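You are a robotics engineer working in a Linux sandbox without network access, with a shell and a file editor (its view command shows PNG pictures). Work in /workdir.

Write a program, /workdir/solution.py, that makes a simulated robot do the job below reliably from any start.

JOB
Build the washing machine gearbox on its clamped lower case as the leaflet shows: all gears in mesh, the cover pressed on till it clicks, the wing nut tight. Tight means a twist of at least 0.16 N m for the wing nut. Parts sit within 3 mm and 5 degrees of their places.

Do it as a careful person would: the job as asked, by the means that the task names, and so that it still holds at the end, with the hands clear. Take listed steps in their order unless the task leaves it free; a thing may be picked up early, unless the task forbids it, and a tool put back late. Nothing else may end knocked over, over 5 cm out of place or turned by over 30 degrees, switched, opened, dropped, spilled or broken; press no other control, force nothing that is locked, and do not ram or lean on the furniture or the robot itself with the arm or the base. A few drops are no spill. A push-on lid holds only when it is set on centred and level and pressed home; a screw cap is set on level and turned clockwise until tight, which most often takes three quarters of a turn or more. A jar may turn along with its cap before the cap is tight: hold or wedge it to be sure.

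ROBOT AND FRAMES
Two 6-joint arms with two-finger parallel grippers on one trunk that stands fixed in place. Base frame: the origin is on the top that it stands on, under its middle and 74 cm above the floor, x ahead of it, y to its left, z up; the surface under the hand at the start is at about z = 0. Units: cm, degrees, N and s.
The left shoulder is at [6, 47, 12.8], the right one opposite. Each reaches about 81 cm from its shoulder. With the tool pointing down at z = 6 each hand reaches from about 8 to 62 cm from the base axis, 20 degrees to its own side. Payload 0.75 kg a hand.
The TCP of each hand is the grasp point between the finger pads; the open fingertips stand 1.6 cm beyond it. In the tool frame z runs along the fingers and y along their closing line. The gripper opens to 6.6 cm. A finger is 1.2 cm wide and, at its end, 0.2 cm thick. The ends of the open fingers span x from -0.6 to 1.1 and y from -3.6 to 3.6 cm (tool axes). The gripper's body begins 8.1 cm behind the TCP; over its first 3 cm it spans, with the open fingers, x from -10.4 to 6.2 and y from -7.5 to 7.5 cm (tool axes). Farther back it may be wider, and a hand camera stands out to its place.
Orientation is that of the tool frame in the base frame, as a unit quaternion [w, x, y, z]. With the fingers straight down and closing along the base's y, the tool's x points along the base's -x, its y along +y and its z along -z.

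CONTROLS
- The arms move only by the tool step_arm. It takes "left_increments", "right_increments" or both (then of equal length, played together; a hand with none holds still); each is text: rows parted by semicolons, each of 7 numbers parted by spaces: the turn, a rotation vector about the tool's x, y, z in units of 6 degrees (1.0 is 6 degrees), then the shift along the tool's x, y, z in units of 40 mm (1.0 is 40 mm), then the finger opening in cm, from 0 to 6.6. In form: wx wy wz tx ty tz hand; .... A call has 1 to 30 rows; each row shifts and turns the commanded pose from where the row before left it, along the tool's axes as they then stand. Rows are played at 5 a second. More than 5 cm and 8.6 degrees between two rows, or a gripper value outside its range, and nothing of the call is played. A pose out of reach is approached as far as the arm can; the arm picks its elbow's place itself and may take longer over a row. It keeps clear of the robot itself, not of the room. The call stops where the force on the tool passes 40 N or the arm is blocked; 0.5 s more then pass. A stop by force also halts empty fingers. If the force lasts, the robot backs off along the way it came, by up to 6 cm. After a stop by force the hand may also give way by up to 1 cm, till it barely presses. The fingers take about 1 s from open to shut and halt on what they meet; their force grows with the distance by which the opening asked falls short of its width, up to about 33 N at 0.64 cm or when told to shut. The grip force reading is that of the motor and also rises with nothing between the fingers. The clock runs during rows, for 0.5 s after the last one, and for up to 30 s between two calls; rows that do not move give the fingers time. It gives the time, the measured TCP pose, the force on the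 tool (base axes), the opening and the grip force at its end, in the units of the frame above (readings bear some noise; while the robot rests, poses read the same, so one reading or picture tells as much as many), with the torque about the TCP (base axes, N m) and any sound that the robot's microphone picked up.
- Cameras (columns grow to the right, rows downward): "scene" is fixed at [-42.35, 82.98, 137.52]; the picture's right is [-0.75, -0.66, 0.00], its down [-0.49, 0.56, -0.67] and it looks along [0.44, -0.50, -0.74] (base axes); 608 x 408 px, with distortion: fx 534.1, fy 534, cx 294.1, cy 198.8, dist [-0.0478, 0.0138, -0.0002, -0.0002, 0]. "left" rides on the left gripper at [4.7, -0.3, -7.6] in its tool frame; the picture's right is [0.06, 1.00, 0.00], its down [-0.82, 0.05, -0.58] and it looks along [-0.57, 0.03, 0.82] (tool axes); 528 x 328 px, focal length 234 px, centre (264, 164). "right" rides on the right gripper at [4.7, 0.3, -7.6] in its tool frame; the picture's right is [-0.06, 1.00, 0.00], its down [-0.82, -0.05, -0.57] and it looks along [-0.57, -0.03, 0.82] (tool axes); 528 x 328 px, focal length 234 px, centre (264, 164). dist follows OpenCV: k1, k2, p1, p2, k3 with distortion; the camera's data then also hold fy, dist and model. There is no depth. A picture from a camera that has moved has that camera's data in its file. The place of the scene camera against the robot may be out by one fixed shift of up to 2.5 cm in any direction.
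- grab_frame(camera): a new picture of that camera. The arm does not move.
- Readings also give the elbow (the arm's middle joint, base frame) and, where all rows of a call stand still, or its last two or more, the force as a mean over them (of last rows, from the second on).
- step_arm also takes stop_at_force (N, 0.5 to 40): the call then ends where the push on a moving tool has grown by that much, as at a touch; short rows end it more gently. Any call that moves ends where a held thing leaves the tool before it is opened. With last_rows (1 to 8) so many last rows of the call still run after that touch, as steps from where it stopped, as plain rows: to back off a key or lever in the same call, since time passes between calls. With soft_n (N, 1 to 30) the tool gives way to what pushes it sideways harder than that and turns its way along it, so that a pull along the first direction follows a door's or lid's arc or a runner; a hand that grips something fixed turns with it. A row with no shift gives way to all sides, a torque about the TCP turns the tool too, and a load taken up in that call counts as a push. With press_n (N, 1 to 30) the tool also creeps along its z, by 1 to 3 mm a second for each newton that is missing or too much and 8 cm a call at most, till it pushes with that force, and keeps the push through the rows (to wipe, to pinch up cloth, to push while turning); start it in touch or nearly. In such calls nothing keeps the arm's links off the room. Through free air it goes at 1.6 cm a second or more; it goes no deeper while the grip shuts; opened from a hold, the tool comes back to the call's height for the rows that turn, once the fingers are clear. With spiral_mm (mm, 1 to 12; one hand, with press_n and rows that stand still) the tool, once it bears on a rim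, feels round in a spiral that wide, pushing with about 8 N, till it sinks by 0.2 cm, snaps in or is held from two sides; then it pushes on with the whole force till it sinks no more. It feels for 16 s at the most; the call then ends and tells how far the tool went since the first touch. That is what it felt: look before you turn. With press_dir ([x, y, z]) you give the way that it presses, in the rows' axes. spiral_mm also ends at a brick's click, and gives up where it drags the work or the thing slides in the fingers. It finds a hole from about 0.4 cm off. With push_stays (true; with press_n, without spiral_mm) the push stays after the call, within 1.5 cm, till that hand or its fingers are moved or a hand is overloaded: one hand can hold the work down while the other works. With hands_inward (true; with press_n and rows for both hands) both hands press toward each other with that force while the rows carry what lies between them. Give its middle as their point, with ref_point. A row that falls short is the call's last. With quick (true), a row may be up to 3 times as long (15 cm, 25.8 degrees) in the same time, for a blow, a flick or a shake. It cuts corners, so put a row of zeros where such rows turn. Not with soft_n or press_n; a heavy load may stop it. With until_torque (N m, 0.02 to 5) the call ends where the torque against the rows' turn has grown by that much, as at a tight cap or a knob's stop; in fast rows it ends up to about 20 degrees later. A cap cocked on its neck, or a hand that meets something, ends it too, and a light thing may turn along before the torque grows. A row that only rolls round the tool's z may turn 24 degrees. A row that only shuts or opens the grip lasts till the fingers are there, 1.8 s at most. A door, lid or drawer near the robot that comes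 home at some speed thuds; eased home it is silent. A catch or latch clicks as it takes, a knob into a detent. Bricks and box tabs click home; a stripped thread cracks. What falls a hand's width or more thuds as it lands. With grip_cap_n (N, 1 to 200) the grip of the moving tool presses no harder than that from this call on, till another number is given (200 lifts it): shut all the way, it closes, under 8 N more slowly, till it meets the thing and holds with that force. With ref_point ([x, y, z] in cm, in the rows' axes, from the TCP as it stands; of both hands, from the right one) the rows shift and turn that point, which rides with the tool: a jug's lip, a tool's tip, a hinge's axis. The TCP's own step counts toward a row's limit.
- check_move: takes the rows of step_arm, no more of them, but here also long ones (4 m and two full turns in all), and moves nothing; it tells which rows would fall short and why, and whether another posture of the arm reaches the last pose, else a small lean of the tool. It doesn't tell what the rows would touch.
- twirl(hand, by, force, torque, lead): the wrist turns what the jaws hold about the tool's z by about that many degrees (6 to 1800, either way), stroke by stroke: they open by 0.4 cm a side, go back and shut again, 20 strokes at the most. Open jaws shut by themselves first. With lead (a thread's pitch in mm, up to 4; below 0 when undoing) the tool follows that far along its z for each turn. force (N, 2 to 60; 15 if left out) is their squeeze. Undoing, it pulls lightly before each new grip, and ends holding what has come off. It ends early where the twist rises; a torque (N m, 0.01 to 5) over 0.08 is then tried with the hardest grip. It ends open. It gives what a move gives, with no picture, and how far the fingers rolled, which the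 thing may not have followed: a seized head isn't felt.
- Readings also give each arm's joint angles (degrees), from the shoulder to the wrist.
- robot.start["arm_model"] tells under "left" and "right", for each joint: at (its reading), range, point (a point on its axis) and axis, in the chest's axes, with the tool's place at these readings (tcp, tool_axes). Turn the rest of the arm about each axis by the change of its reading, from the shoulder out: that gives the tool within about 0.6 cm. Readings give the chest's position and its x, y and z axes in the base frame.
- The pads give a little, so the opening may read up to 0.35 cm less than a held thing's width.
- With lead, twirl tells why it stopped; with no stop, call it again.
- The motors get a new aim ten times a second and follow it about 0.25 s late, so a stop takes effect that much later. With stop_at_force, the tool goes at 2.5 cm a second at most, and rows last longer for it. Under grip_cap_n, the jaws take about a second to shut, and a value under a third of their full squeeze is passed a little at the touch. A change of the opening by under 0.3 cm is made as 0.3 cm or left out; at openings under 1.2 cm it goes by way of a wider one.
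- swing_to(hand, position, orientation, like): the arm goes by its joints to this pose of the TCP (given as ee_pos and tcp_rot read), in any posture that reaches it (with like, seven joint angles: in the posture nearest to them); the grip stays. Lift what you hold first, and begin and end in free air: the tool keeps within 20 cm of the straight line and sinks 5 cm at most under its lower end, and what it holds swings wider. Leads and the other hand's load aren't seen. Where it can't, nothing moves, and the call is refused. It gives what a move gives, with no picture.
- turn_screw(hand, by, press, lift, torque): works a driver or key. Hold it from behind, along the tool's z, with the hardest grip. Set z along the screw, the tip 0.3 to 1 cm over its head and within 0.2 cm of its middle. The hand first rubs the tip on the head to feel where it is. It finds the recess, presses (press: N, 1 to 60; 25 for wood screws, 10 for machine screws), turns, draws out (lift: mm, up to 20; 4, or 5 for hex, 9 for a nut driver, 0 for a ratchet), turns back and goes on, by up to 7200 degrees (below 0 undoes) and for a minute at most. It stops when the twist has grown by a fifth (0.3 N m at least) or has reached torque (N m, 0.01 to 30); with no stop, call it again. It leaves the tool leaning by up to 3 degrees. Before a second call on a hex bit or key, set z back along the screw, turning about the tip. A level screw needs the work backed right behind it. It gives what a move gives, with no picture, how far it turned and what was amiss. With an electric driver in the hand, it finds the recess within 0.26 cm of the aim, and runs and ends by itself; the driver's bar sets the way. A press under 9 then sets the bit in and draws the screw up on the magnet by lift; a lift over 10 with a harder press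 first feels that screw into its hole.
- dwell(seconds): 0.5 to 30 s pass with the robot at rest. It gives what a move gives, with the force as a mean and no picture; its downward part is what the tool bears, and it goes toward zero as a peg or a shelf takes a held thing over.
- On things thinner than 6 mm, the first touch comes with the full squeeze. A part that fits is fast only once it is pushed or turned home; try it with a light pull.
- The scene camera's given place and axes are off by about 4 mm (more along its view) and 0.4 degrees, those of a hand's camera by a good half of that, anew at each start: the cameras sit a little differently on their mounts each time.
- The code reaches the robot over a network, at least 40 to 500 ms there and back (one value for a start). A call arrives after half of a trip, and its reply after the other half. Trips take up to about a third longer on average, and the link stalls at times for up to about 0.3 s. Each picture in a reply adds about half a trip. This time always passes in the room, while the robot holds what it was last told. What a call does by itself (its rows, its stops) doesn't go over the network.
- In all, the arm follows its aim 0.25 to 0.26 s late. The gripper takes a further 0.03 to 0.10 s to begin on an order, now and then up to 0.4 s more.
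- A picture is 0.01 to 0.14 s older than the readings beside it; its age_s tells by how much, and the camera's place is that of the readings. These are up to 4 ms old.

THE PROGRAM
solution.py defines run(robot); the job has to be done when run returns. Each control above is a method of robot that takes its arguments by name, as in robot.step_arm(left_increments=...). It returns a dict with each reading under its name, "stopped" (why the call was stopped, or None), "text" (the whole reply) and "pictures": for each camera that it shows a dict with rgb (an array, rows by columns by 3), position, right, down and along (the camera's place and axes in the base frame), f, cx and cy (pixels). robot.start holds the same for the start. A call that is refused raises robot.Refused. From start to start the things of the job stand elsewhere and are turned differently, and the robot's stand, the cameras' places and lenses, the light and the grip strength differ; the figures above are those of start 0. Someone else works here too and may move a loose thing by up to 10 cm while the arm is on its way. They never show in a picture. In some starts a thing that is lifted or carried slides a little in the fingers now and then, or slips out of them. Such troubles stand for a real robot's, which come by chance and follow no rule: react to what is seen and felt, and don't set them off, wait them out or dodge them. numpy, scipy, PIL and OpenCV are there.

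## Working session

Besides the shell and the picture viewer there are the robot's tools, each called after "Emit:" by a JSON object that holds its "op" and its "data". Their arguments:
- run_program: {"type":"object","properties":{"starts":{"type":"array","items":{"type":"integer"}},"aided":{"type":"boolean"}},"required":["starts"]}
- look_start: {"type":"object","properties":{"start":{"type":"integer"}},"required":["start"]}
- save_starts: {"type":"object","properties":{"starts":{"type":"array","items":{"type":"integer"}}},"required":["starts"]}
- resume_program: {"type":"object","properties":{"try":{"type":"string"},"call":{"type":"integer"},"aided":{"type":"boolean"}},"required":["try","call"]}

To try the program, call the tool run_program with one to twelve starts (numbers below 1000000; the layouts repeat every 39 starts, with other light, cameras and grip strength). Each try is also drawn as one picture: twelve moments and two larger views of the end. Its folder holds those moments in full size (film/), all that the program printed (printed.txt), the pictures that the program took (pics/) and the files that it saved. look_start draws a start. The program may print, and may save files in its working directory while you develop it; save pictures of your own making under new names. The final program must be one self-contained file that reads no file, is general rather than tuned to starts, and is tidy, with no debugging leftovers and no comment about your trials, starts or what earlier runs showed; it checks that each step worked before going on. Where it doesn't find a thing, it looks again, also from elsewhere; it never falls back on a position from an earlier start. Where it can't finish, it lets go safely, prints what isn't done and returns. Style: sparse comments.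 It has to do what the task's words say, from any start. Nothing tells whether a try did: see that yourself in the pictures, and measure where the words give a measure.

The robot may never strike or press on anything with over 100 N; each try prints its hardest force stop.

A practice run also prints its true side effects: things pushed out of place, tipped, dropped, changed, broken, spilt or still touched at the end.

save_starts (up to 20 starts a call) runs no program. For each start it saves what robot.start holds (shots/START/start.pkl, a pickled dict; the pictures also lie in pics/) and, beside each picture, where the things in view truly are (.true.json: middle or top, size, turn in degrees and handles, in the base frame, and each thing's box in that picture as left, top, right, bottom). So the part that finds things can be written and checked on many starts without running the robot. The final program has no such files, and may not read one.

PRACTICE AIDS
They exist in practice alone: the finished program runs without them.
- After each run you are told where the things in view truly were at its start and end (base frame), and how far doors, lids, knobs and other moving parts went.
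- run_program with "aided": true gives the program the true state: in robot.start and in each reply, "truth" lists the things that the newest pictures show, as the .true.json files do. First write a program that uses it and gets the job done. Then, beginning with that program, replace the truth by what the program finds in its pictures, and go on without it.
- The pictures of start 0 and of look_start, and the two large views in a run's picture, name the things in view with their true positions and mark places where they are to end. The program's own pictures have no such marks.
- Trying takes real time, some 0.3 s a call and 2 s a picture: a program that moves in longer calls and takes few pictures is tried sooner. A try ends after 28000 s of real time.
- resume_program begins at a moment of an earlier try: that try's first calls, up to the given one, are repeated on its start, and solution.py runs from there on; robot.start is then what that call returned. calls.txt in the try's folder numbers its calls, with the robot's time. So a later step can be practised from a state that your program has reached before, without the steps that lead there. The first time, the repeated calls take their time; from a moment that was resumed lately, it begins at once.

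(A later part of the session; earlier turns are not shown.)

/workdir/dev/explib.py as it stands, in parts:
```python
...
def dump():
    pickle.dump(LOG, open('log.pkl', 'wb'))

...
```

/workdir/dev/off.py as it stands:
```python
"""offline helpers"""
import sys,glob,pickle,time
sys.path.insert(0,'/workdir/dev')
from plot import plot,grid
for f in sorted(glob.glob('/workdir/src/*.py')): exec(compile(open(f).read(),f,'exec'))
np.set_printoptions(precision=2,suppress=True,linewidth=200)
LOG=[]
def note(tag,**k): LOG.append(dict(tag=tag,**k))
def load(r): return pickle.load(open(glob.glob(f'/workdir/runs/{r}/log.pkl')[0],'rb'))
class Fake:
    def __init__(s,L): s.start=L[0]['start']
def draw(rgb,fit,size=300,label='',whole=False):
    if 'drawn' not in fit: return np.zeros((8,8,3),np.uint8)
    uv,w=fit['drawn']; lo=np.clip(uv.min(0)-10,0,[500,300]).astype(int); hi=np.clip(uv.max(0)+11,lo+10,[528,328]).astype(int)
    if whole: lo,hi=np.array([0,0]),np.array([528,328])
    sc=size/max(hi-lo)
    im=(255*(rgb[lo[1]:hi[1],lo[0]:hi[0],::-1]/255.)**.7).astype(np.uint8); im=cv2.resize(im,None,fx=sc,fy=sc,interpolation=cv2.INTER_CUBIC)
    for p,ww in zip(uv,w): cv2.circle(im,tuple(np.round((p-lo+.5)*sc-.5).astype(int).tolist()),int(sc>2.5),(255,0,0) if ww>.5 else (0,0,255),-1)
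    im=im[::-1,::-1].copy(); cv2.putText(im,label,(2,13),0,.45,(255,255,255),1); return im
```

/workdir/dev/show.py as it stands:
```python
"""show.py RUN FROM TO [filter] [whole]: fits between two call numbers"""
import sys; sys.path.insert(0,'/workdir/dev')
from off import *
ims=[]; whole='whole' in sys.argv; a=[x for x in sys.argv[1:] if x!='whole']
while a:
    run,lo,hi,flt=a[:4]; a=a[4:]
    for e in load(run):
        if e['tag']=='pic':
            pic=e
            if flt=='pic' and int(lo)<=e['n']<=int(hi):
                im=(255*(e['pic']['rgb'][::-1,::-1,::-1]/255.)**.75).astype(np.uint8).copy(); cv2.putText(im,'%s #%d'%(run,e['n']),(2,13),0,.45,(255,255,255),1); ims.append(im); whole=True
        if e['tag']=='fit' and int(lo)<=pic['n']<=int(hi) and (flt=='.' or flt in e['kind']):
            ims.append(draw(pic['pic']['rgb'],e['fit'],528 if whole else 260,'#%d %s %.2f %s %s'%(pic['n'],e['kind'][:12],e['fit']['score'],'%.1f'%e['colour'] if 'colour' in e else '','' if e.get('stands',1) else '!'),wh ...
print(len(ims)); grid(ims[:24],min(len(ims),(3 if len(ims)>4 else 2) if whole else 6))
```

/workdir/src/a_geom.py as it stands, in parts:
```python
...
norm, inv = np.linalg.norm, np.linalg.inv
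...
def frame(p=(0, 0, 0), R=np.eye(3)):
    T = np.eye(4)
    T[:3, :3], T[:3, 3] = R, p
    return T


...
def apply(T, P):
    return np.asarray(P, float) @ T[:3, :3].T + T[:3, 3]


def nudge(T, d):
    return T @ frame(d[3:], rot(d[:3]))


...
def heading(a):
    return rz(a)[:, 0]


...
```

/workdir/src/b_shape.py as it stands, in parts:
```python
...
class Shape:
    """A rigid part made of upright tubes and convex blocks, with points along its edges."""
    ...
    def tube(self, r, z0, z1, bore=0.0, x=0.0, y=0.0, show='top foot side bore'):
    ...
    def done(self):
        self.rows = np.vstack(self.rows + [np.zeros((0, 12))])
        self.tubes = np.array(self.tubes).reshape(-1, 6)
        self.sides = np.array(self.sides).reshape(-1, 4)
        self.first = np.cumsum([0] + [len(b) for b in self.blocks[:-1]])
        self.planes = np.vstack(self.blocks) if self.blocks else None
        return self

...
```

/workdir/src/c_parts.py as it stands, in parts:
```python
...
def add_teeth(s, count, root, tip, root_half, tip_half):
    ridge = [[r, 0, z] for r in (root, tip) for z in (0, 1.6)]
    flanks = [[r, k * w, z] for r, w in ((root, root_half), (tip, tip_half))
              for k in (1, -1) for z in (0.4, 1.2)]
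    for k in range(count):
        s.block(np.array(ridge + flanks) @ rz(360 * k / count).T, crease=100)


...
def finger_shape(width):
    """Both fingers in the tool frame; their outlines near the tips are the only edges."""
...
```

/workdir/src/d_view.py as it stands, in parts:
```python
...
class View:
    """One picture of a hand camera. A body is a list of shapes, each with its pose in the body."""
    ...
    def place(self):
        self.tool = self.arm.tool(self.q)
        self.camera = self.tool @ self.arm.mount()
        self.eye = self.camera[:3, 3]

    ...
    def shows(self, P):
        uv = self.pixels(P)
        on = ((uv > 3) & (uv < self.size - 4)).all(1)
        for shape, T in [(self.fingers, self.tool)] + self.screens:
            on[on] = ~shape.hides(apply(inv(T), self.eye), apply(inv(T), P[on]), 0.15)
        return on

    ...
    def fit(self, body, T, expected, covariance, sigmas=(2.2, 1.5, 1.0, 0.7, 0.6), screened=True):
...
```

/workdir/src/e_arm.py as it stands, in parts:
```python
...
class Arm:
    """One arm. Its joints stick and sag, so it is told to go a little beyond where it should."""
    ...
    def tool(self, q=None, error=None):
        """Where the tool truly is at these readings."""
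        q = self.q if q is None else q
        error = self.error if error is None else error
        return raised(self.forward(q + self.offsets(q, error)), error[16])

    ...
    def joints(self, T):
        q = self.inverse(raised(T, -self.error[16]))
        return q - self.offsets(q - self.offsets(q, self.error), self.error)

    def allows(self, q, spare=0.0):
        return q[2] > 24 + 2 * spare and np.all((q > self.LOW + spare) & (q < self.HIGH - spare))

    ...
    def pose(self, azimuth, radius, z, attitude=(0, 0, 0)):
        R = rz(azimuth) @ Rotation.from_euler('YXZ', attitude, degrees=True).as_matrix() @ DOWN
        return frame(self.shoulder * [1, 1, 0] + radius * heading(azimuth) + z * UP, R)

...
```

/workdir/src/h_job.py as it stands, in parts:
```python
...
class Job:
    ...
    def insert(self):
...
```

View /workdir/tmp/a.png

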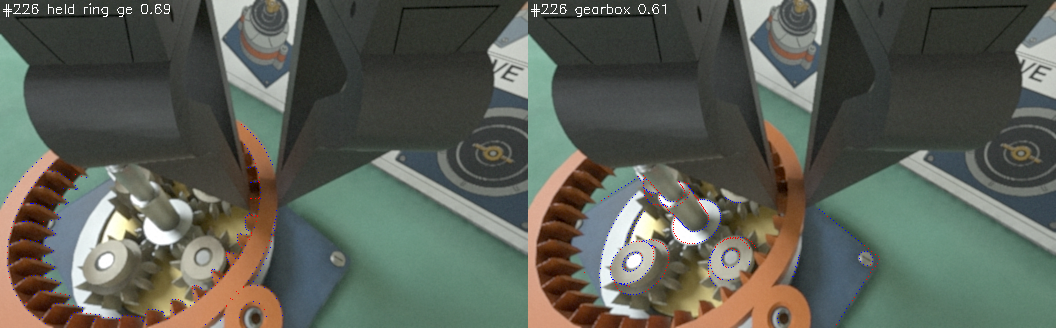

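```bash
cd /workdir && cat > tmp/i1.py <<'E'
import sys; sys.path.insert(0,'/workdir/dev')
from off import *
for run,lo,hi in (('014_start0',226,250),('014_start9',208,227)):
    L=load(run); A=Arm(Fake(L),'right'); n=0
    for e in L:
        if e['tag']=='pic': n=e['n']
        if e['tag']=='view' and n==lo:
            A.error=e['error']; pose=e['load']; T=A.tool(e['q'])
            print('ears from tcp',[ (apply(T@pose,[x,0,0])-T[:3,3]) for x in (6.3,-6.3)])
        if e['tag']=='fit' and n==lo and e['kind']=='gearbox': case=e['fit']['pose']
        if e['tag']=='call':
            n+=1
            if lo-1<=n<=hi:
                r=e['reply']
                s=''
                if n>lo:
                    R=inv(case)@A.tool(e['q'])@pose
                    s=[apply(R,[x,0,0])-[6.3*np.sign(apply(R,[x,0,0])[0]),0,3] for x in (6.3,-6.3)]
                print(n,len(e['options'].get('right_increments','').split(';')),r['right_contact_force'],r['right_wrist_torque'],*s)
E
python3 tmp/i1.py
```

```text
225 6 [-2.8, -2.7, -2.4] [0.09, -0.07, -0.05]
ears from tcp [array([-3.55,  9.5 , -2.25]), array([-3.7 , -3.1 , -2.28])]
227 15 [4.4, 5.2, 2.9] [-0.22, 0.27, 0.1] [-0.08  0.12  2.58] [-0.08  0.17  2.44]
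228 7 [-4.2, -4.7, -2.6] [0.03, -0.12, -0.03] [-0.09  0.11  2.85] [-0.09  0.15  2.72]
229 6 [-0.1, 0.6, -0.9] [-0.07, 0.1, 0.0] [0.13 0.1  2.77] [0.13 0.1  2.8 ]
230 6 [-0.3, -0.5, -2.0] [0.05, -0.13, 0.02] [-0.09  0.2   3.08] [-0.09  0.21  3.01]
231 6 [1.2, 2.9, -0.7] [-0.1, -0.04, 0.02] [-0.14  0.15  2.97] [-0.14  0.15  2.9 ]
232 6 [0.4, -0.8, -1.1] [-0.12, -0.03, 0.02] [0.   0.04 2.95] [0.   0.05 2.94]
233 14 [5.8, 6.6, 3.4] [-0.22, 0.2, 0.06] [-0.03  0.14  2.55] [-0.03  0.23  2.44]
234 7 [-2.1, -1.1, -1.0] [-0.08, -0.08, 0.02] [-0.06  0.14  2.94] [-0.06  0.2   2.78]
235 6 [-2.6, -1.4, -2.5] [0.06, -0.02, -0.03] [ 0.04 -0.11  2.74] [ 0.04 -0.05  2.8 ]
236 6 [1.5, 1.8, -0.3] [-0.1, -0.03, 0.0] [-0.14  0.01  2.85] [-0.14 -0.04  2.8 ]
237 6 [1.6, 3.0, -0.7] [-0.17, 0.05, 0.01] [-0.16 -0.08  2.84] [-0.16 -0.1   2.85]
238 13 [5.7, 6.0, 1.9] [0.01, 0.17, 0.03] [-0.26  0.09  2.64] [-0.26  0.03  2.47]
239 7 [2.2, 3.1, 0.5] [-0.14, 0.03, 0.0] [-0.33  0.12  3.06] [-0.33  0.04  2.85]
240 6 [-2.0, -1.8, -2.2] [-0.05, -0.05, -0.04] [ 0.1  -0.07  2.71] [ 0.1  -0.07  2.76]
241 6 [2.6, 4.2, 0.9] [-0.13, 0.04, -0.02] [-0.07  0.07  2.96] [-0.07  0.08  2.9 ]
242 6 [3.4, 4.1, 0.1] [-0.16, 0.01, -0.01] [0.01 0.09 2.92] [0.01 0.09 2.92]
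243 14 [4.5, 6.0, -0.3] [-0.1, 0.0, 0.05] [-0.    0.17  2.58] [-0.01  0.17  2.42]
244 7 [3.2, 3.2, -0.3] [-0.18, 0.0, 0.01] [-0.1   0.21  2.91] [-0.1   0.21  2.72]
245 6 [-2.8, -1.5, -2.4] [0.02, -0.17, 0.0] [-0.03  0.03  2.75] [-0.03  0.04  2.77]
246 13 [7.3, 7.4, 3.5] [-0.19, 0.18, 0.1] [-0.33  0.08  2.61] [-0.33  0.14  2.46]
247 7 [3.9, 4.3, 1.1] [-0.16, 0.01, -0.04] [-0.48  0.15  3.17] [-0.48  0.21  2.99]
248 6 [-2.2, -3.0, -2.3] [-0.01, -0.09, 0.0] [ 0.07 -0.07  2.8 ] [ 0.07 -0.07  2.79]
249 13 [7.9, 7.3, 3.9] [-0.2, 0.12, 0.02] [-0.03 -0.04  2.61] [-0.03  0.02  2.45]
250 7 [-3.4, -3.9, -3.1] [0.03, -0.17, 0.02] [-0.04 -0.11  2.83] [-0.04 -0.06  2.67]
207 6 [-1.2, -0.8, -1.0] [0.0, -0.13, 0.02]
ears from tcp [array([-3.63, -3.08, -2.18]), array([-3.66,  9.52, -2.22])]
209 6 [1.9, 2.3, -0.3] [-0.06, 0.05, -0.02] [-0.07 -0.02  2.96] [-0.07 -0.07  2.95]
210 6 [0.4, 0.1, -0.8] [0.06, -0.04, -0.01] [-0.02 -0.04  2.86] [-0.02 -0.09  2.84]
211 13 [4.1, 2.6, 0.3] [0.06, -0.07, 0.05] [-0.1   0.13  2.29] [-0.1   0.07  2.39]
212 6 [5.6, 3.2, 0.8] [-0.07, 0.08, 0.0] [-0.21  0.26  2.55] [-0.21  0.24  2.67]
213 6 [-0.9, -0.2, -1.1] [-0.11, 0.01, 0.02] [ 0.04 -0.    3.  ] [ 0.04 -0.02  2.99]
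214 6 [1.5, 0.2, -1.2] [-0.01, -0.02, 0.0] [0.03 0.11 2.85] [0.03 0.08 2.86]
215 13 [6.4, 3.9, 1.2] [0.03, 0.17, 0.04] [-0.07  0.15  2.25] [-0.07  0.06  2.33]
216 6 [-1.9, -1.6, 3.4] [0.01, 0.06, 0.03] [-0.05  0.16  2.21] [-0.05  0.1   2.29]
217 6 [-0.9, -2.0, 1.3] [0.07, -0.03, -0.02] [-0.    0.18  2.12] [-0.    0.11  2.19]
218 6 [-1.4, -1.4, 1.6] [0.11, 0.0, 0.01] [0.   0.18 2.09] [0.   0.12 2.14]
219 15 [5.3, 2.6, 2.9] [-0.03, 0.22, 0.06] [0.05 0.18 1.32] [0.05 0.16 1.32]
220 6 [0.4, -1.6, 2.0] [0.12, 0.2, 0.02] [0.02 0.12 1.68] [0.02 0.16 1.7 ]
221 6 [-0.1, -0.2, 0.8] [0.05, 0.24, -0.08] [0.02 0.1  1.76] [0.02 0.11 1.72]
222 6 [-1.1, -1.1, 3.2] [0.0, 0.38, -0.01] [0.07 0.09 1.89] [0.07 0.03 1.86]
223 6 [-4.4, -3.0, -2.0] [0.18, -0.07, 0.02] [0.08 0.1  1.83] [0.08 0.07 1.79]
224 6 [-1.2, -1.7, 1.7] [0.0, 0.33, 0.04] [0.08 0.1  1.86] [0.08 0.07 1.84]
225 13 [2.7, 1.4, 3.2] [-0.04, 0.25, 0.04] [0.06 0.16 1.29] [0.06 0.11 1.31]
226 18 [-2.0, -1.1, 14.8] [-0.09, 0.36, 0.05] [0.   0.21 0.88] [0.   0.2  1.04]
227 2 [-0.5, -1.3, 5.8] [0.12, 0.0, -0.04] [-0.03  0.18  0.95] [-0.03  0.23  1.1 ]
```

```bash
cd /workdir && cat > tmp/i2.py <<'E'
import sys; sys.path.insert(0,'/workdir/dev')
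from off import *
import os
D={}
for s in range(12):
    L=load('014_start%d'%s)
    D[s]=[{k:v for k,v in e.items()} for e in L if e['tag'] in('follow','call')]+[{'tag':'start','start':{k:(v if k!='pictures' else {c:{a:b for a,b in p.items() if a!='rgb'} for c,p in v.items()}) for k,v in L[0]['start'].items()}}]
pickle.dump(D,open('tmp/moves014.pkl','wb'))
E
python3 tmp/i2.py; cat > tmp/i3.py <<'E'
import sys; sys.path.insert(0,'/workdir/dev')
from off import *
D=pickle.load(open('tmp/moves014.pkl','rb'))
for s,L in D.items():
    F=[e for e in L if e['tag']=='follow' and e['arm']=='right' and e['relax']]
    M=np.array([e['q']-e['goal'] for e in F]); R=np.array([e['run'] for e in F]); Tr=np.array([e['trail'] for e in F])
    print(s,len(F),'sd',1.48*np.median(abs(M),0),'trail half',(Tr[10:,0]-Tr[10:,1]).mean(0)/2,'mid',Tr[10:].mean((0,1)))
F=[e for L in D.values() for e in L if e['tag']=='follow' and e['arm']=='right' and e['relax']]
M=np.array([e['q']-e['goal'] for e in F]); R=np.array([e['run'] for e in F])
for j in range(6):
    print('joint',j+1,end=': ')
    for lo,hi in ((0,.03),(.03,.06),(.06,.12),(.12,.25),(.25,.5),(.5,1),(1,2),(2,5),(5,200)):
        k=(abs(R[:,j])>=lo)&(abs(R[:,j])<hi); m=M[k,j]*np.sign(R[k,j])
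        print('[%g] %.2f±%.2f'%(lo,np.median(m),1.48*np.median(abs(m-np.median(m)))) if k.sum()>5 else '-',end='  ')
    print()
E
python3 tmp/i3.py
```

```text
0 124 sd [0.07 0.2  0.26 0.13 0.19 0.14] trail half [-0.02  0.04 -0.12 -0.03  0.05 -0.07] mid [-0.09  0.31 -0.1   0.03 -0.05 -0.13]
1 94 sd [0.06 0.24 0.38 0.08 0.32 0.16] trail half [-0.02 -0.03 -0.12 -0.03  0.15 -0.06] mid [-0.01  0.19 -0.68 -0.03  0.48  0.07]
2 199 sd [0.06 0.17 0.3  0.14 0.24 0.18] trail half [ 0.02  0.12 -0.06  0.01  0.07 -0.04] mid [ 0.    0.27 -0.27  0.07  0.09 -0.04]
3 142 sd [0.09 0.16 0.18 0.13 0.18 0.18] trail half [ 0.01  0.09 -0.14  0.04  0.01 -0.04] mid [ 0.19  0.37 -0.21 -0.06  0.02  0.12]
4 35 sd [0.18 0.27 0.26 0.12 0.19 0.22] trail half [-0.01  0.1  -0.23  0.   -0.07 -0.05] mid [ 0.06  0.1  -0.09  0.02  0.07  0.08]
5 142 sd [0.07 0.11 0.22 0.1  0.17 0.17] trail half [-0.07 -0.07 -0.11 -0.04  0.05 -0.09] mid [ 0.04 -0.11  0.4  -0.07 -0.27  0.16]
6 147 sd [0.1  0.16 0.23 0.15 0.2  0.17] trail half [-0.02  0.01 -0.1  -0.12  0.02 -0.08] mid [ 0.08  0.04 -0.22 -0.07  0.19  0.03]
7 163 sd [0.08 0.17 0.26 0.1  0.19 0.15] trail half [-0.02  0.1  -0.08  0.01  0.02 -0.01] mid [-0.16  0.21  0.09 -0.01 -0.16 -0.08]
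8 169 sd [0.12 0.18 0.3  0.17 0.18 0.19] trail half [-0.01  0.09 -0.08 -0.   -0.08  0.02] mid [-0.02  0.1  -0.01 -0.07 -0.   -0.  ]
9 167 sd [0.09 0.19 0.16 0.16 0.17 0.2 ] trail half [-0.01  0.24 -0.01  0.12 -0.03 -0.09] mid [ 0.15 -0.03  0.09 -0.05  0.02  0.27]
10 204 sd [0.08 0.17 0.37 0.14 0.25 0.17] trail half [ 0.08  0.1   0.08 -0.08  0.14 -0.14] mid [ 0.11  0.31 -0.53 -0.15  0.17  0.11]
11 54 sd [0.07 0.15 0.11 0.1  0.14 0.13] trail half [-0.06  0.04 -0.14 -0.04 -0.03 -0.07] mid [-0.07  0.11 -0.07  0.02  0.05 -0.09]
joint 1: [0] 0.00±0.04  [0.03] -0.01±0.05  [0.06] -0.02±0.08  [0.12] -0.04±0.11  [0.25] -0.07±0.16  [0.5] -0.05±0.15  [1] -0.00±0.12  [2] 0.01±0.11  [5] 0.02±0.13  
joint 2: [0] -0.00±0.10  [0.03] 0.01±0.11  [0.06] 0.02±0.12  [0.12] -0.05±0.14  [0.25] -0.05±0.20  [0.5] -0.04±0.22  [1] -0.02±0.19  [2] 0.02±0.20  [5] 0.04±0.25  
joint 3: [0] 0.00±0.19  [0.03] 0.06±0.14  [0.06] 0.05±0.16  [0.12] 0.01±0.20  [0.25] -0.01±0.24  [0.5] -0.04±0.30  [1] -0.05±0.23  [2] 0.05±0.28  [5] 0.04±0.36  
joint 4: [0] -0.01±0.12  [0.03] -0.00±0.12  [0.06] -0.00±0.13  [0.12] -0.02±0.13  [0.25] -0.04±0.13  [0.5] -0.00±0.14  [1] 0.03±0.16  [2] 0.09±0.10  [5] -0.06±0.17  
joint 5: [0] 0.02±0.17  [0.03] -0.00±0.13  [0.06] 0.03±0.18  [0.12] -0.02±0.19  [0.25] 0.02±0.20  [0.5] 0.01±0.23  [1] 0.02±0.17  [2] -0.02±0.21  [5] -0.00±0.24  
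joint 6: [0] -0.01±0.14  [0.03] 0.00±0.12  [0.06] 0.00±0.17  [0.12] -0.06±0.17  [0.25] -0.07±0.21  [0.5] 0.01±0.23  [1] 0.07±0.29  [2] 0.06±0.27  [5] 0.03±0.17  
```

```bash
cd /workdir && cat > tmp/i4.py <<'E'
import sys; sys.path.insert(0,'/workdir/dev')
from off import *
D=pickle.load(open('tmp/moves014.pkl','rb'))
L=D[0]; A=Arm(Fake([L[-1]]),'right')
F=[e for e in L if e['tag']=='follow' and e['arm']=='right'][-52:-14]
prev=F[0]['q']
for e in F[1:]:
    print('R' if e['relax'] else 'L','dq',e['q']-prev,'q-aim',e['q']-e['aim'],'miss',(e['q']-e['goal'])[[0,1,2,4]]); prev=e['q']
E
python3 tmp/i4.py
```

```text
R dq [ 0.02 -0.15 -0.28 -0.    0.43  0.11] q-aim [-0.08  3.03  0.78  0.04 -0.62 -0.  ] miss [ 0.02 -0.02  0.08 -0.06]
R dq [-0.1   0.39 -0.69 -0.08  1.22  0.04] q-aim [-0.26  0.59  0.81  0.26 -0.48 -0.36] miss [-0.12  0.07  0.11  0.11]
R dq [ 0.    0.03 -0.54  0.18  0.05 -0.04] q-aim [-0.36  3.16  0.32  0.44  0.44 -0.4 ] miss [-0.12  0.11 -0.42  0.16]
R dq [ 0.17 -0.12  0.39 -0.21 -0.43  0.22] q-aim [-0.19  3.04  0.03  0.23  0.01 -0.18] miss [ 0.05 -0.01 -0.03 -0.27]
R dq [-0.06  0.01 -0.03  0.09  0.48 -0.08] q-aim [ 0.02  1.48  0.16  0.3  -0.34 -0.02] miss [-0.   -0.   -0.06  0.21]
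L dq [-0.03 -0.21  1.23 -0.13 -1.85 -0.36] q-aim [-0.13  2.47  0.13  0.18  0.09 -0.63] miss [-0.03 -0.6   0.09 -0.19]
R dq [-0.08 -0.13 -0.43  0.27  0.58 -0.01] q-aim [-0.18  3.05  0.67  0.31 -0.45 -0.11] miss [-0.08 -0.01 -0.07  0.09]
R dq [ 0.23  0.48 -0.72 -0.26  1.36  0.25] q-aim [-0.36  0.88  0.36  0.2  -0.05 -0.6 ] miss [-0.11  0.36 -0.38  0.46]
R dq [ 0.03 -0.21  0.28  0.12 -0.62  0.54] q-aim [-0.33  3.21 -0.05  0.24  0.12 -0.21] miss [-0.08  0.15 -0.09 -0.16]
R dq [ 0.17  0.02 -0.1  -0.22  0.19  0.05] q-aim [-0.16  3.22 -0.15  0.11 -0.32  0.22] miss [ 0.09  0.17 -0.2   0.03]
L dq [-0.14 -0.27  1.07  0.23 -1.67  0.  ] q-aim [-0.01  2.57 -0.16  0.1   0.03 -0.16] miss [-0.05 -0.49 -0.2  -0.19]
R dq [-0.06 -0.12 -0.52  0.22  0.55 -0.02] q-aim [-0.16  3.05  0.58  0.26 -0.28 -0.2 ] miss [-0.06  0.   -0.16  0.06]
R dq [-0.01  0.26 -0.11 -0.46  1.06 -0.29] q-aim [ 0.18  0.65  0.81  0.1  -0.28  0.17] miss [0.13 0.13 0.07 0.04]
R dq [-0.07  0.03 -0.41  0.18 -0.09 -0.11] q-aim [0.11 3.22 0.41 0.01 0.08 0.13] miss [ 0.06  0.17 -0.33 -0.05]
R dq [ 0.02 -0.03  0.04 -0.21  0.09  0.06] q-aim [ 0.12  3.19 -0.25  0.07 -0.21  0.19] miss [ 0.08  0.14 -0.29  0.04]
L dq [-0.21 -0.15  1.15  0.39 -1.55 -0.25] q-aim [-0.09  2.65 -0.18  0.21  0.16 -0.52] miss [-0.13 -0.4  -0.22 -0.05]
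R dq [ 0.03 -0.13 -0.39  0.01  0.26  0.02] q-aim [-0.07  3.05  0.71  0.06 -0.53 -0.13] miss [ 0.03  0.   -0.03 -0.22]
R dq [ 0.2   0.63 -1.04 -0.26  1.53  0.21] q-aim [-0.33  0.62  0.84  0.21 -0.41 -0.45] miss [-0.08  0.1   0.1  -0.01]
L dq [ 0.16 -0.16  0.72  0.03 -1.58 -0.07] q-aim [-0.16  2.62 -0.22  0.18  0.08 -0.53] miss [ 0.08 -0.44 -0.26 -0.13]
R dq [ 0.03  0.   -1.05  0.07  0.9  -0.02] q-aim [-0.07  3.19  0.1   0.11  0.01 -0.16] miss [ 0.03  0.13 -0.69  0.41]
R dq [-0.22 -0.24  0.97  0.01  0.39  0.04] q-aim [-0.04  3.28 -0.14  0.32 -0.15 -0.47] miss [-0.09  0.23 -0.18  0.09]
L dq [ 0.08 -0.56  1.47 -0.12 -2.   -0.1 ] q-aim [-0.24  2.43  0.19  0.18 -0.23 -0.58] miss [-0.   -0.71  0.22 -0.45]
R dq [-0.02 -0.04 -0.33  0.21  0.53 -0.08] q-aim [-0.12  3.22  0.81  0.25 -0.2  -0.22] miss [-0.02  0.09  0.02  0.04]
R dq [-0.14  1.49 -2.72 -0.14  2.31  0.08] q-aim [ 0.11  1.01  0.21  0.26  0.2  -0.25] miss [ 0.06  0.45 -0.57  0.42]
R dq [-0.07 -0.17  0.17  0.02 -0.52  0.04] q-aim [ 0.04  3.44 -0.43  0.28  0.12  0.11] miss [-0.01  0.28 -0.4  -0.1 ]
R dq [-0.02 -0.06  0.19 -0.06  0.02 -0.11] q-aim [-0.15  3.48 -0.4   0.23 -0.14  0.04] miss [-0.03  0.21 -0.21 -0.07]
L dq [-0.   -0.25  1.01  0.08 -1.42 -0.13] q-aim [-0.2   2.86 -0.48  0.28  0.14 -0.55] miss [-0.03 -0.42 -0.29 -0.03]
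R dq [-0.02 -0.18 -0.56  0.17  0.54  0.08] q-aim [-0.12  3.21  0.43  0.21 -0.01 -0.06] miss [-0.02 -0.05 -0.19  0.05]
R dq [ 0.49 -0.11  0.27 -0.15  0.67  0.51] q-aim [-0.29  3.32 -0.36  0.32 -0.04 -0.43] miss [-0.04  0.06 -0.17  0.01]
L dq [ 0.12 -0.36  1.36 -0.2  -1.66  0.21] q-aim [-0.11  2.58 -0.15  0.1  -0.02 -0.25] miss [ 0.09 -0.68  0.11 -0.2 ]
R dq [-0.03  0.05 -0.64  0.06  0.44  0.05] q-aim [-0.13  3.43  0.34  0.1  -0.08 -0.1 ] miss [-0.03  0.17 -0.28 -0.04]
R dq [-0.73 -0.27  0.51  0.16  0.56 -0.87] q-aim [-0.16  3.16  0.03  0.19 -0.38 -0.13] miss [-0.21 -0.09  0.29 -0.32]
R dq [ 0.07  0.23 -0.46 -0.01  0.49  0.06] q-aim [-0.4   0.86  0.45  0.32 -0.01 -0.54] miss [-0.14  0.14 -0.18  0.17]
L dq [ 0.25 -0.01  0.85 -0.26 -1.36  0.19] q-aim [-0.15  2.99 -0.65  0.05  0.45 -0.37] miss [ 0.11 -0.26 -0.39  0.27]
R dq [-0.04  0.   -0.57  0.16  0.63  0.06] q-aim [-0.18  3.38  0.4   0.2  -0.04 -0.13] miss [-0.04  0.13 -0.22  0.15]
R dq [ 0.13  1.05 -2.11 -0.01  1.58  0.08] q-aim [-0.25  0.9   0.38  0.18  0.13 -0.39] miss [ 0.01  0.18 -0.24  0.26]
L dq [-0.09 -0.25  1.    0.08 -1.42 -0.22] q-aim [-0.18  2.83 -0.6   0.23  0.48 -0.62] miss [-0.07 -0.45 -0.34  0.3 ]
```

```bash
cd /workdir && for s in 8 6 3; do echo == $s; grep -B3 -A13 " step 1 " runs/014_start$s/say.txt | cut -c1-130; done
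```

```text
== 8
[426 992s] seated wing nut 0.71 [-0.49  0.94 -1.89 -0.04 -0.01 -0.05]
[426 992s] [('sun gear', 3.0, 161.0), ('gearbox ', 4.6, -90.0), ('wing nut', 9.9, -7.0)]
[430 1009s] TEXT stopped in row 18 (right hand): the torque grew by the amount asked; the commanded pose is now the measured one [
[433 1011s]  step 1 0.25 q6 66.4 lag 1.36 w 2.44 [(3.0, 155.0), (9.9, -145.0)]
[435 1012s]  step 2 0.26 q6 69.4 lag 1.22 w 2.47 [(3.1, 154.0), (9.9, -147.0)]
[437 1014s]  step 3 0.29 q6 72.6 lag 1.16 w 2.47 [(3.1, 154.0), (10.0, -150.0)]
[439 1016s]  step 4 0.32 q6 75.4 lag 1.42 w 2.47 [(3.2, 153.0), (10.0, -153.0)]
[441 1017s]  step 5 0.33 q6 78.2 lag 1.52 w 2.47 [(3.2, 153.0), (10.0, -156.0)]
[443 1019s]  step 6 0.33 q6 81.4 lag 1.36 w 2.50 [(3.2, 153.0), (10.0, -158.0)]
[445 1021s]  step 7 0.43 q6 84.0 lag 1.76 w 2.50 [(3.3, 151.0), (10.1, -161.0)]
[447 1022s]  step 8 0.5 q6 86.4 lag 2.47 w 2.52 [(3.3, 149.0), (10.1, -163.0)]
[449 1024s]  step 9 0.65 q6 89.1 lag 2.66 w 2.52 [(3.3, 147.0), (10.1, -165.0)]
[451 1026s]  step 10 0.73 q6 91.8 lag 3.06 w 2.52 [(3.3, 144.0), (10.1, -168.0)]
[453 1027s]  step 11 0.95 q6 94.0 lag 3.78 w 2.55 [(3.3, 142.0), (10.1, -170.0)]
[455 1029s]  step 12 1.13 q6 96.1 lag 4.70 w 2.55 [(3.3, 141.0), (10.1, -171.0)]
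[457 1030s]  step 13 1.37 q6 98.4 lag 5.41 w 2.57 [(3.3, 139.0), (10.1, -173.0)]
== 6
[393 920s] seated wing nut 0.77 [-0.35  1.06  2.6  -0.06  0.03 -0.04]
[393 920s] [('sun gear', 3.0, 131.0), ('gearbox ', 4.8, -90.0), ('wing nut', 9.9, 164.0)]
[397 939s] TEXT stopped in row 16 (right hand): the torque grew by the amount asked; the commanded pose is now the measured one ['
[400 942s]  step 1 0.24 q6 58.4 lag 1.19 w 2.51 [(3.0, 126.0), (9.8, 34.0)]
[402 943s]  step 2 0.29 q6 61.4 lag 1.08 w 2.51 [(3.0, 125.0), (9.8, 31.0)]
[404 945s]  step 3 0.3 q6 64.1 lag 1.40 w 2.51 [(3.0, 124.0), (9.8, 28.0)]
[406 947s]  step 4 0.25 q6 67.0 lag 1.44 w 2.54 [(3.0, 124.0), (9.8, 26.0)]
[408 948s]  step 5 0.35 q6 70.2 lag 1.20 w 2.54 [(3.0, 123.0), (9.8, 22.0)]
[410 950s]  step 6 0.28 q6 73.0 lag 1.52 w 2.54 [(3.0, 123.0), (9.8, 20.0)]
[412 952s]  step 7 0.42 q6 75.7 lag 1.82 w 2.54 [(3.0, 121.0), (9.8, 17.0)]
[414 953s]  step 8 0.55 q6 78.1 lag 2.33 w 2.54 [(3.0, 119.0), (9.8, 15.0)]
[416 955s]  step 9 0.67 q6 80.8 lag 2.75 w 2.54 [(3.0, 116.0), (9.8, 12.0)]
[418 957s]  step 10 0.78 q6 83.1 lag 3.47 w 2.54 [(3.0, 114.0), (9.8, 10.0)]
[420 958s]  step 11 0.99 q6 85.7 lag 3.86 w 2.57 [(3.0, 112.0), (9.8, 8.0)]
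[422 960s]  step 12 1.15 q6 87.8 lag 4.73 w 2.57 [(3.0, 110.0), (9.8, 6.0)]
[424 962s]  step 13 1.43 q6 89.9 lag 5.69 w 2.60 [(3.0, 108.0), (9.8, 4.0)]
== 3
[380 877s] seated wing nut 0.78 [-0.17  1.04 -1.23 -0.04  0.04 -0.05]
[380 877s] [('sun gear', 3.0, 71.0), ('gearbox ', 4.8, 101.0), ('wing nut', 9.9, 173.0)]
[385 896s] TEXT stopped in row 19 (right hand): the torque grew by the amount asked; the commanded pose is now the measured one ['
[388 898s]  step 1 0.3 q6 69.9 lag 0.96 w 2.46 [(3.0, 66.0), (9.8, 33.0)]
[390 899s]  step 2 0.25 q6 72.4 lag 1.36 w 2.46 [(3.0, 65.0), (9.8, 30.0)]
[392 901s]  step 3 0.28 q6 75.8 lag 1.07 w 2.50 [(3.0, 64.0), (9.8, 27.0)]
[394 902s]  step 4 0.33 q6 78.6 lag 1.33 w 2.50 [(3.0, 63.0), (9.8, 25.0)]
[396 904s]  step 5 0.3 q6 81.2 lag 1.54 w 2.53 [(3.0, 63.0), (9.8, 22.0)]
[398 905s]  step 6 0.31 q6 84.7 lag 1.08 w 2.53 [(3.0, 63.0), (9.8, 19.0)]
[400 907s]  step 7 0.44 q6 86.8 lag 2.05 w 2.53 [(3.0, 61.0), (9.8, 17.0)]
[402 908s]  step 8 0.51 q6 89.3 lag 2.50 w 2.53 [(3.0, 59.0), (9.8, 14.0)]
[404 910s]  step 9 0.61 q6 91.7 lag 3.20 w 2.53 [(3.0, 57.0), (9.8, 12.0)]
[406 911s]  step 10 0.76 q6 94.4 lag 3.31 w 2.53 [(3.0, 54.0), (9.8, 10.0)]
[408 913s]  step 11 0.94 q6 96.8 lag 4.10 w 2.56 [(3.0, 52.0), (9.8, 8.0)]
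[410 914s]  step 12 1.24 q6 99.0 lag 4.98 w 2.56 [(3.0, 50.0), (9.8, 6.0)]
```

```bash
cd /workdir && head -3 runs/014_start4/say.txt; python3 dev/show.py 014_start4 0 10 pic; cat tmp/h2.py; python3 - <<'E'
import sys; sys.path.insert(0,'/workdir/dev')
from off import *
for e in load('014_start4')[:300]:
    if e['tag']=='pic':
        n=e['n']
        if n in(9,): print([t for t in e['truth'] if 'pulley' in t['name']])
    if e['tag']=='fit' and 'pulley' in e['kind']: print(n,e['fit']['score'],e['colour'],e['stands'],e['T'][:2,3])
E
```

```text
[20 68s] survey misses ['belt pulley']
[23 81s] seated square drive 0.79 [ 0.21 -0.18 -0.17  0.01  0.01  0.05]
[25 86s] seated square drive 0.67 [-0.96  0.48  0.81  0.   -0.03  0.04]
3
import sys; sys.path.insert(0,'dev')
from off import *
rows=[]
for s in map(int,sys.argv[1:]):
    L=load(f'010_start{s}'); rb=Fake(L); arms={n:Arm(rb,n) for n in('right','left')}; B=Bench(list(arms.values()))
    truth={(t['name'],*t['centre']):t for e in L if e['tag']=='pic' for t in e['truth']}.values()
    t0=time.time()
    for e in L:
        if e['tag']=='call': arms[e['arm']].take(e['reply'])
        if e['tag']=='pic':
            A=arms[e['cam']]; v=View(e['pic'],A); n=len(LOG)
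            if A.bench is None: A.bench=v.bench_colour()
            B.sight_fingers(v); B.scan(v,KINDS)
            for l in LOG[n:]:
                if l['tag']=='fit' and l['kind']!='fingers':
                    d=min([norm(l['fit']['pose'][:2,3]-t['centre'][:2]) for t in truth if l['kind'] in t['name']]+[99])
                    rows.append((l['kind'],d<3,round(l['fit']['score'],2),round(l['colour'],2),l['stands']))
                if l['tag']=='update' and l['misfit']>20: print('   misfit',l['kind'],l['surprise'],round(l['misfit']))
    print(s,'time %.1f'%(time.time()-t0),'fing',[round(l['fit']['score'],2).item() for l in LOG if l.get('kind')=='fingers'][-8:])
    for A in arms.values(): print('  ',A.error,A.bench)
    for t in B.things:
        c=[x for x in truth if t.kind.name in x['name']]; x=min(c,key=lambda x:t.distance(np.array(x['centre']))) if c else dict(centre=[0,0],yaw=0)
        print('  %s %s %.0f e%.1f;'%(t.kind.name[:8],t.pose[:2,3]-x['centre'][:2],wrap(yaw_of(t.pose)-x['yaw'],t.kind.period),t.evidence),end='')
    print()
for k in KINDS:
    for ok in (True,False): print(k.name,ok,' '.join('%d/%d%s'%(100*r[2],10*r[3],'' if r[4] else '!') for r in sorted([r for r in rows if r[0]==k.name and r[1]==ok],key=lambda r:-r[2])[:None if ok or k is CASE else 14]))
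[{'name': 'belt pulley', 'centre': [35.2, -60.0, 1.1], 'size': [9.0, 8.6, 2.2], 'yaw': 55.0, 'tilt': 0, 'foot_top_z': [0.0, 2.2]}]
```

View /workdir/tmp/a.png

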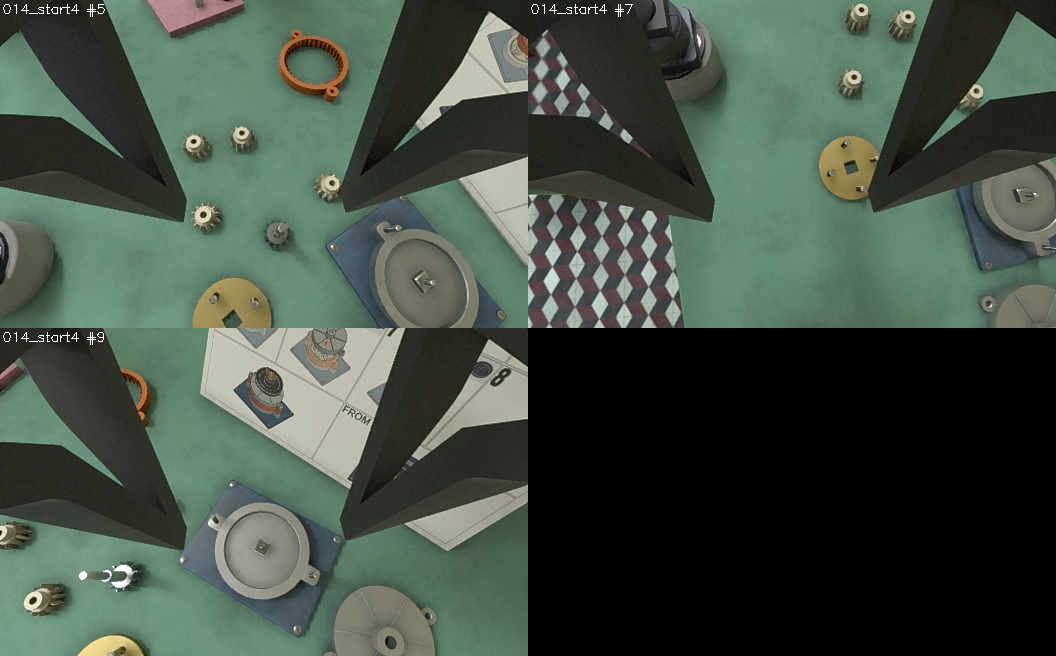

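```bash
cd /workdir && cat > tmp/i5.py <<'E'
import sys; sys.path.insert(0,'/workdir/dev')
from off import *
import off
S=[]
for s in (0,2,3,5,6,7,8,9,10):
    L=load('014_start%d'%s); A=Arm(Fake(L),'right')
    for e in L:
        if e['tag']=='pic': pic=e
        if e['tag']=='view': vw=e
        if e['tag']=='fit' and e['kind'] in('seated planet gear',) :
            A.q,A.width,A.error=vw['q'],vw['width'],vw['error']
            v=View(pic['pic'],A); T=e['fit']['pose']; seat=T@inv(nudge(frame(),e['rel']))
            S.append([v,T,seat,A])
        if e['tag']=='view' and S and len(S[-1])==4 and e['arm']=='right':
            v=S[-1][0]; v.arm.error=e['error']; v.place(); S[-1].pop()
def shape(hub,bore,root,tip,top):
    s = Shape(0.12)
    s.tube(root, 0, 1.6, show='top')
    s.tube(hub, 1.6, top, bore, show='top side bore')
    add_teeth(s, 12, 1.0, tip, 0.24, 0.04)
    return s.done()
for p in ((.885,.4,1.19,1.69,2.4),(.9,.4,1.19,1.69,2.4),(.9,.42,1.19,1.69,2.4),(.9,.42,1.19,1.75,2.4),(.9,.42,1.22,1.75,2.4),(.9,.42,1.19,1.72,2.4),(.91,.42,1.19,1.75,2.4)):
    sh=shape(*p); R=[]
    for v,T,seat,*_ in S:
        f=v.fit([(sh,frame())],T,seat,np.diag([1.5,1.5,5,.05,.05,.25])**2,(1,.7,.6)); R.append(np.r_[f.score,f.pose[:3,3]-seat[:3,3]])
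    print(p,np.mean(R,0),np.std(R,0))
E
python3 tmp/i5.py; cat > tmp/i6.py <<'E'
import sys; sys.path.insert(0,'/workdir/dev')
from off import *
L=load('014_start4'); arms=[Arm(Fake(L),n) for n in('right','left')]
P=np.array([[x,y,1.] for x in range(0,66,2) for y in range(-74,60,2)])
d=np.min([norm(P[:,:2]-a.shoulder[:2],axis=1) for a in arms],0); P=P[(d>13)&(d<62)&(norm(P[:,:2]-[-2,0],axis=1)>10)]
def cov(a,az,r,lean):
    a.q=a.joints(a.pose(az*a.inward,r,22,(-lean,0,0)))
    if not a.allows(a.q,2) or a.q[1]<-25: return np.zeros(len(P),bool)
    v=View.__new__(View); v.arm,v.q,v.f,v.centre,v.size,v.fingers,v.screens=a,a.q,234,np.array([264,164.]),np.array([528,328]),finger_shape(6.6),[]; v.place()
    return np.all([v.shows(P+2*heading(k)) for k in range(0,360,90)],0)&(norm(P-v.eye,axis=1)<1.5*v.eye[2])
n=sum(cov(a,*s).astype(int) for a in arms for s in Job.SURVEY); print((n>0).mean())
C={(az,r,l):sum(cov(a,az,r,l).astype(int) for a in arms) for az in range(-40,90,10) for r in(28,34,40,46) for l in(-28,-15,0)}
for k in range(7):
    b=max(C,key=lambda c:((C[c]>0)*0.25**n).sum()); n=n+C.pop(b); print(b,(n>0).mean(),(n>1).mean())
E
python3 tmp/i6.py
```

```text
(0.885, 0.4, 1.19, 1.69, 2.4) [ 0.66 -0.04 -0.03  0.23] [0.05 0.03 0.03 0.05]
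(0.9, 0.4, 1.19, 1.69, 2.4) [ 0.66 -0.03 -0.03  0.17] [0.05 0.03 0.03 0.04]
(0.9, 0.42, 1.19, 1.69, 2.4) [ 0.66 -0.03 -0.02  0.15] [0.05 0.03 0.03 0.04]
(0.9, 0.42, 1.19, 1.75, 2.4) [ 0.62 -0.    0.01  0.1 ] [0.05 0.03 0.02 0.05]
(0.9, 0.42, 1.22, 1.75, 2.4) [0.64 0.03 0.03 0.  ] [0.05 0.03 0.02 0.04]
(0.9, 0.42, 1.19, 1.72, 2.4) [ 0.65 -0.01 -0.01  0.12] [0.05 0.03 0.02 0.04]
(0.91, 0.42, 1.19, 1.75, 2.4) [0.63 0.   0.01 0.05] [0.05 0.03 0.02 0.04]
0.7610810810810811
(-10, 28, -15) 0.8572972972972973 0.4578378378378378
(20, 28, -15) 0.8908108108108108 0.5924324324324325
(-40, 28, -28) 0.9448648648648649 0.6254054054054055
(50, 28, -28) 0.9675675675675676 0.7237837837837838
(-20, 28, -15) 0.9735135135135136 0.7864864864864864
(50, 34, -28) 0.9735135135135136 0.8345945945945946
(10, 34, -15) 0.9745945945945946 0.8756756756756757
```

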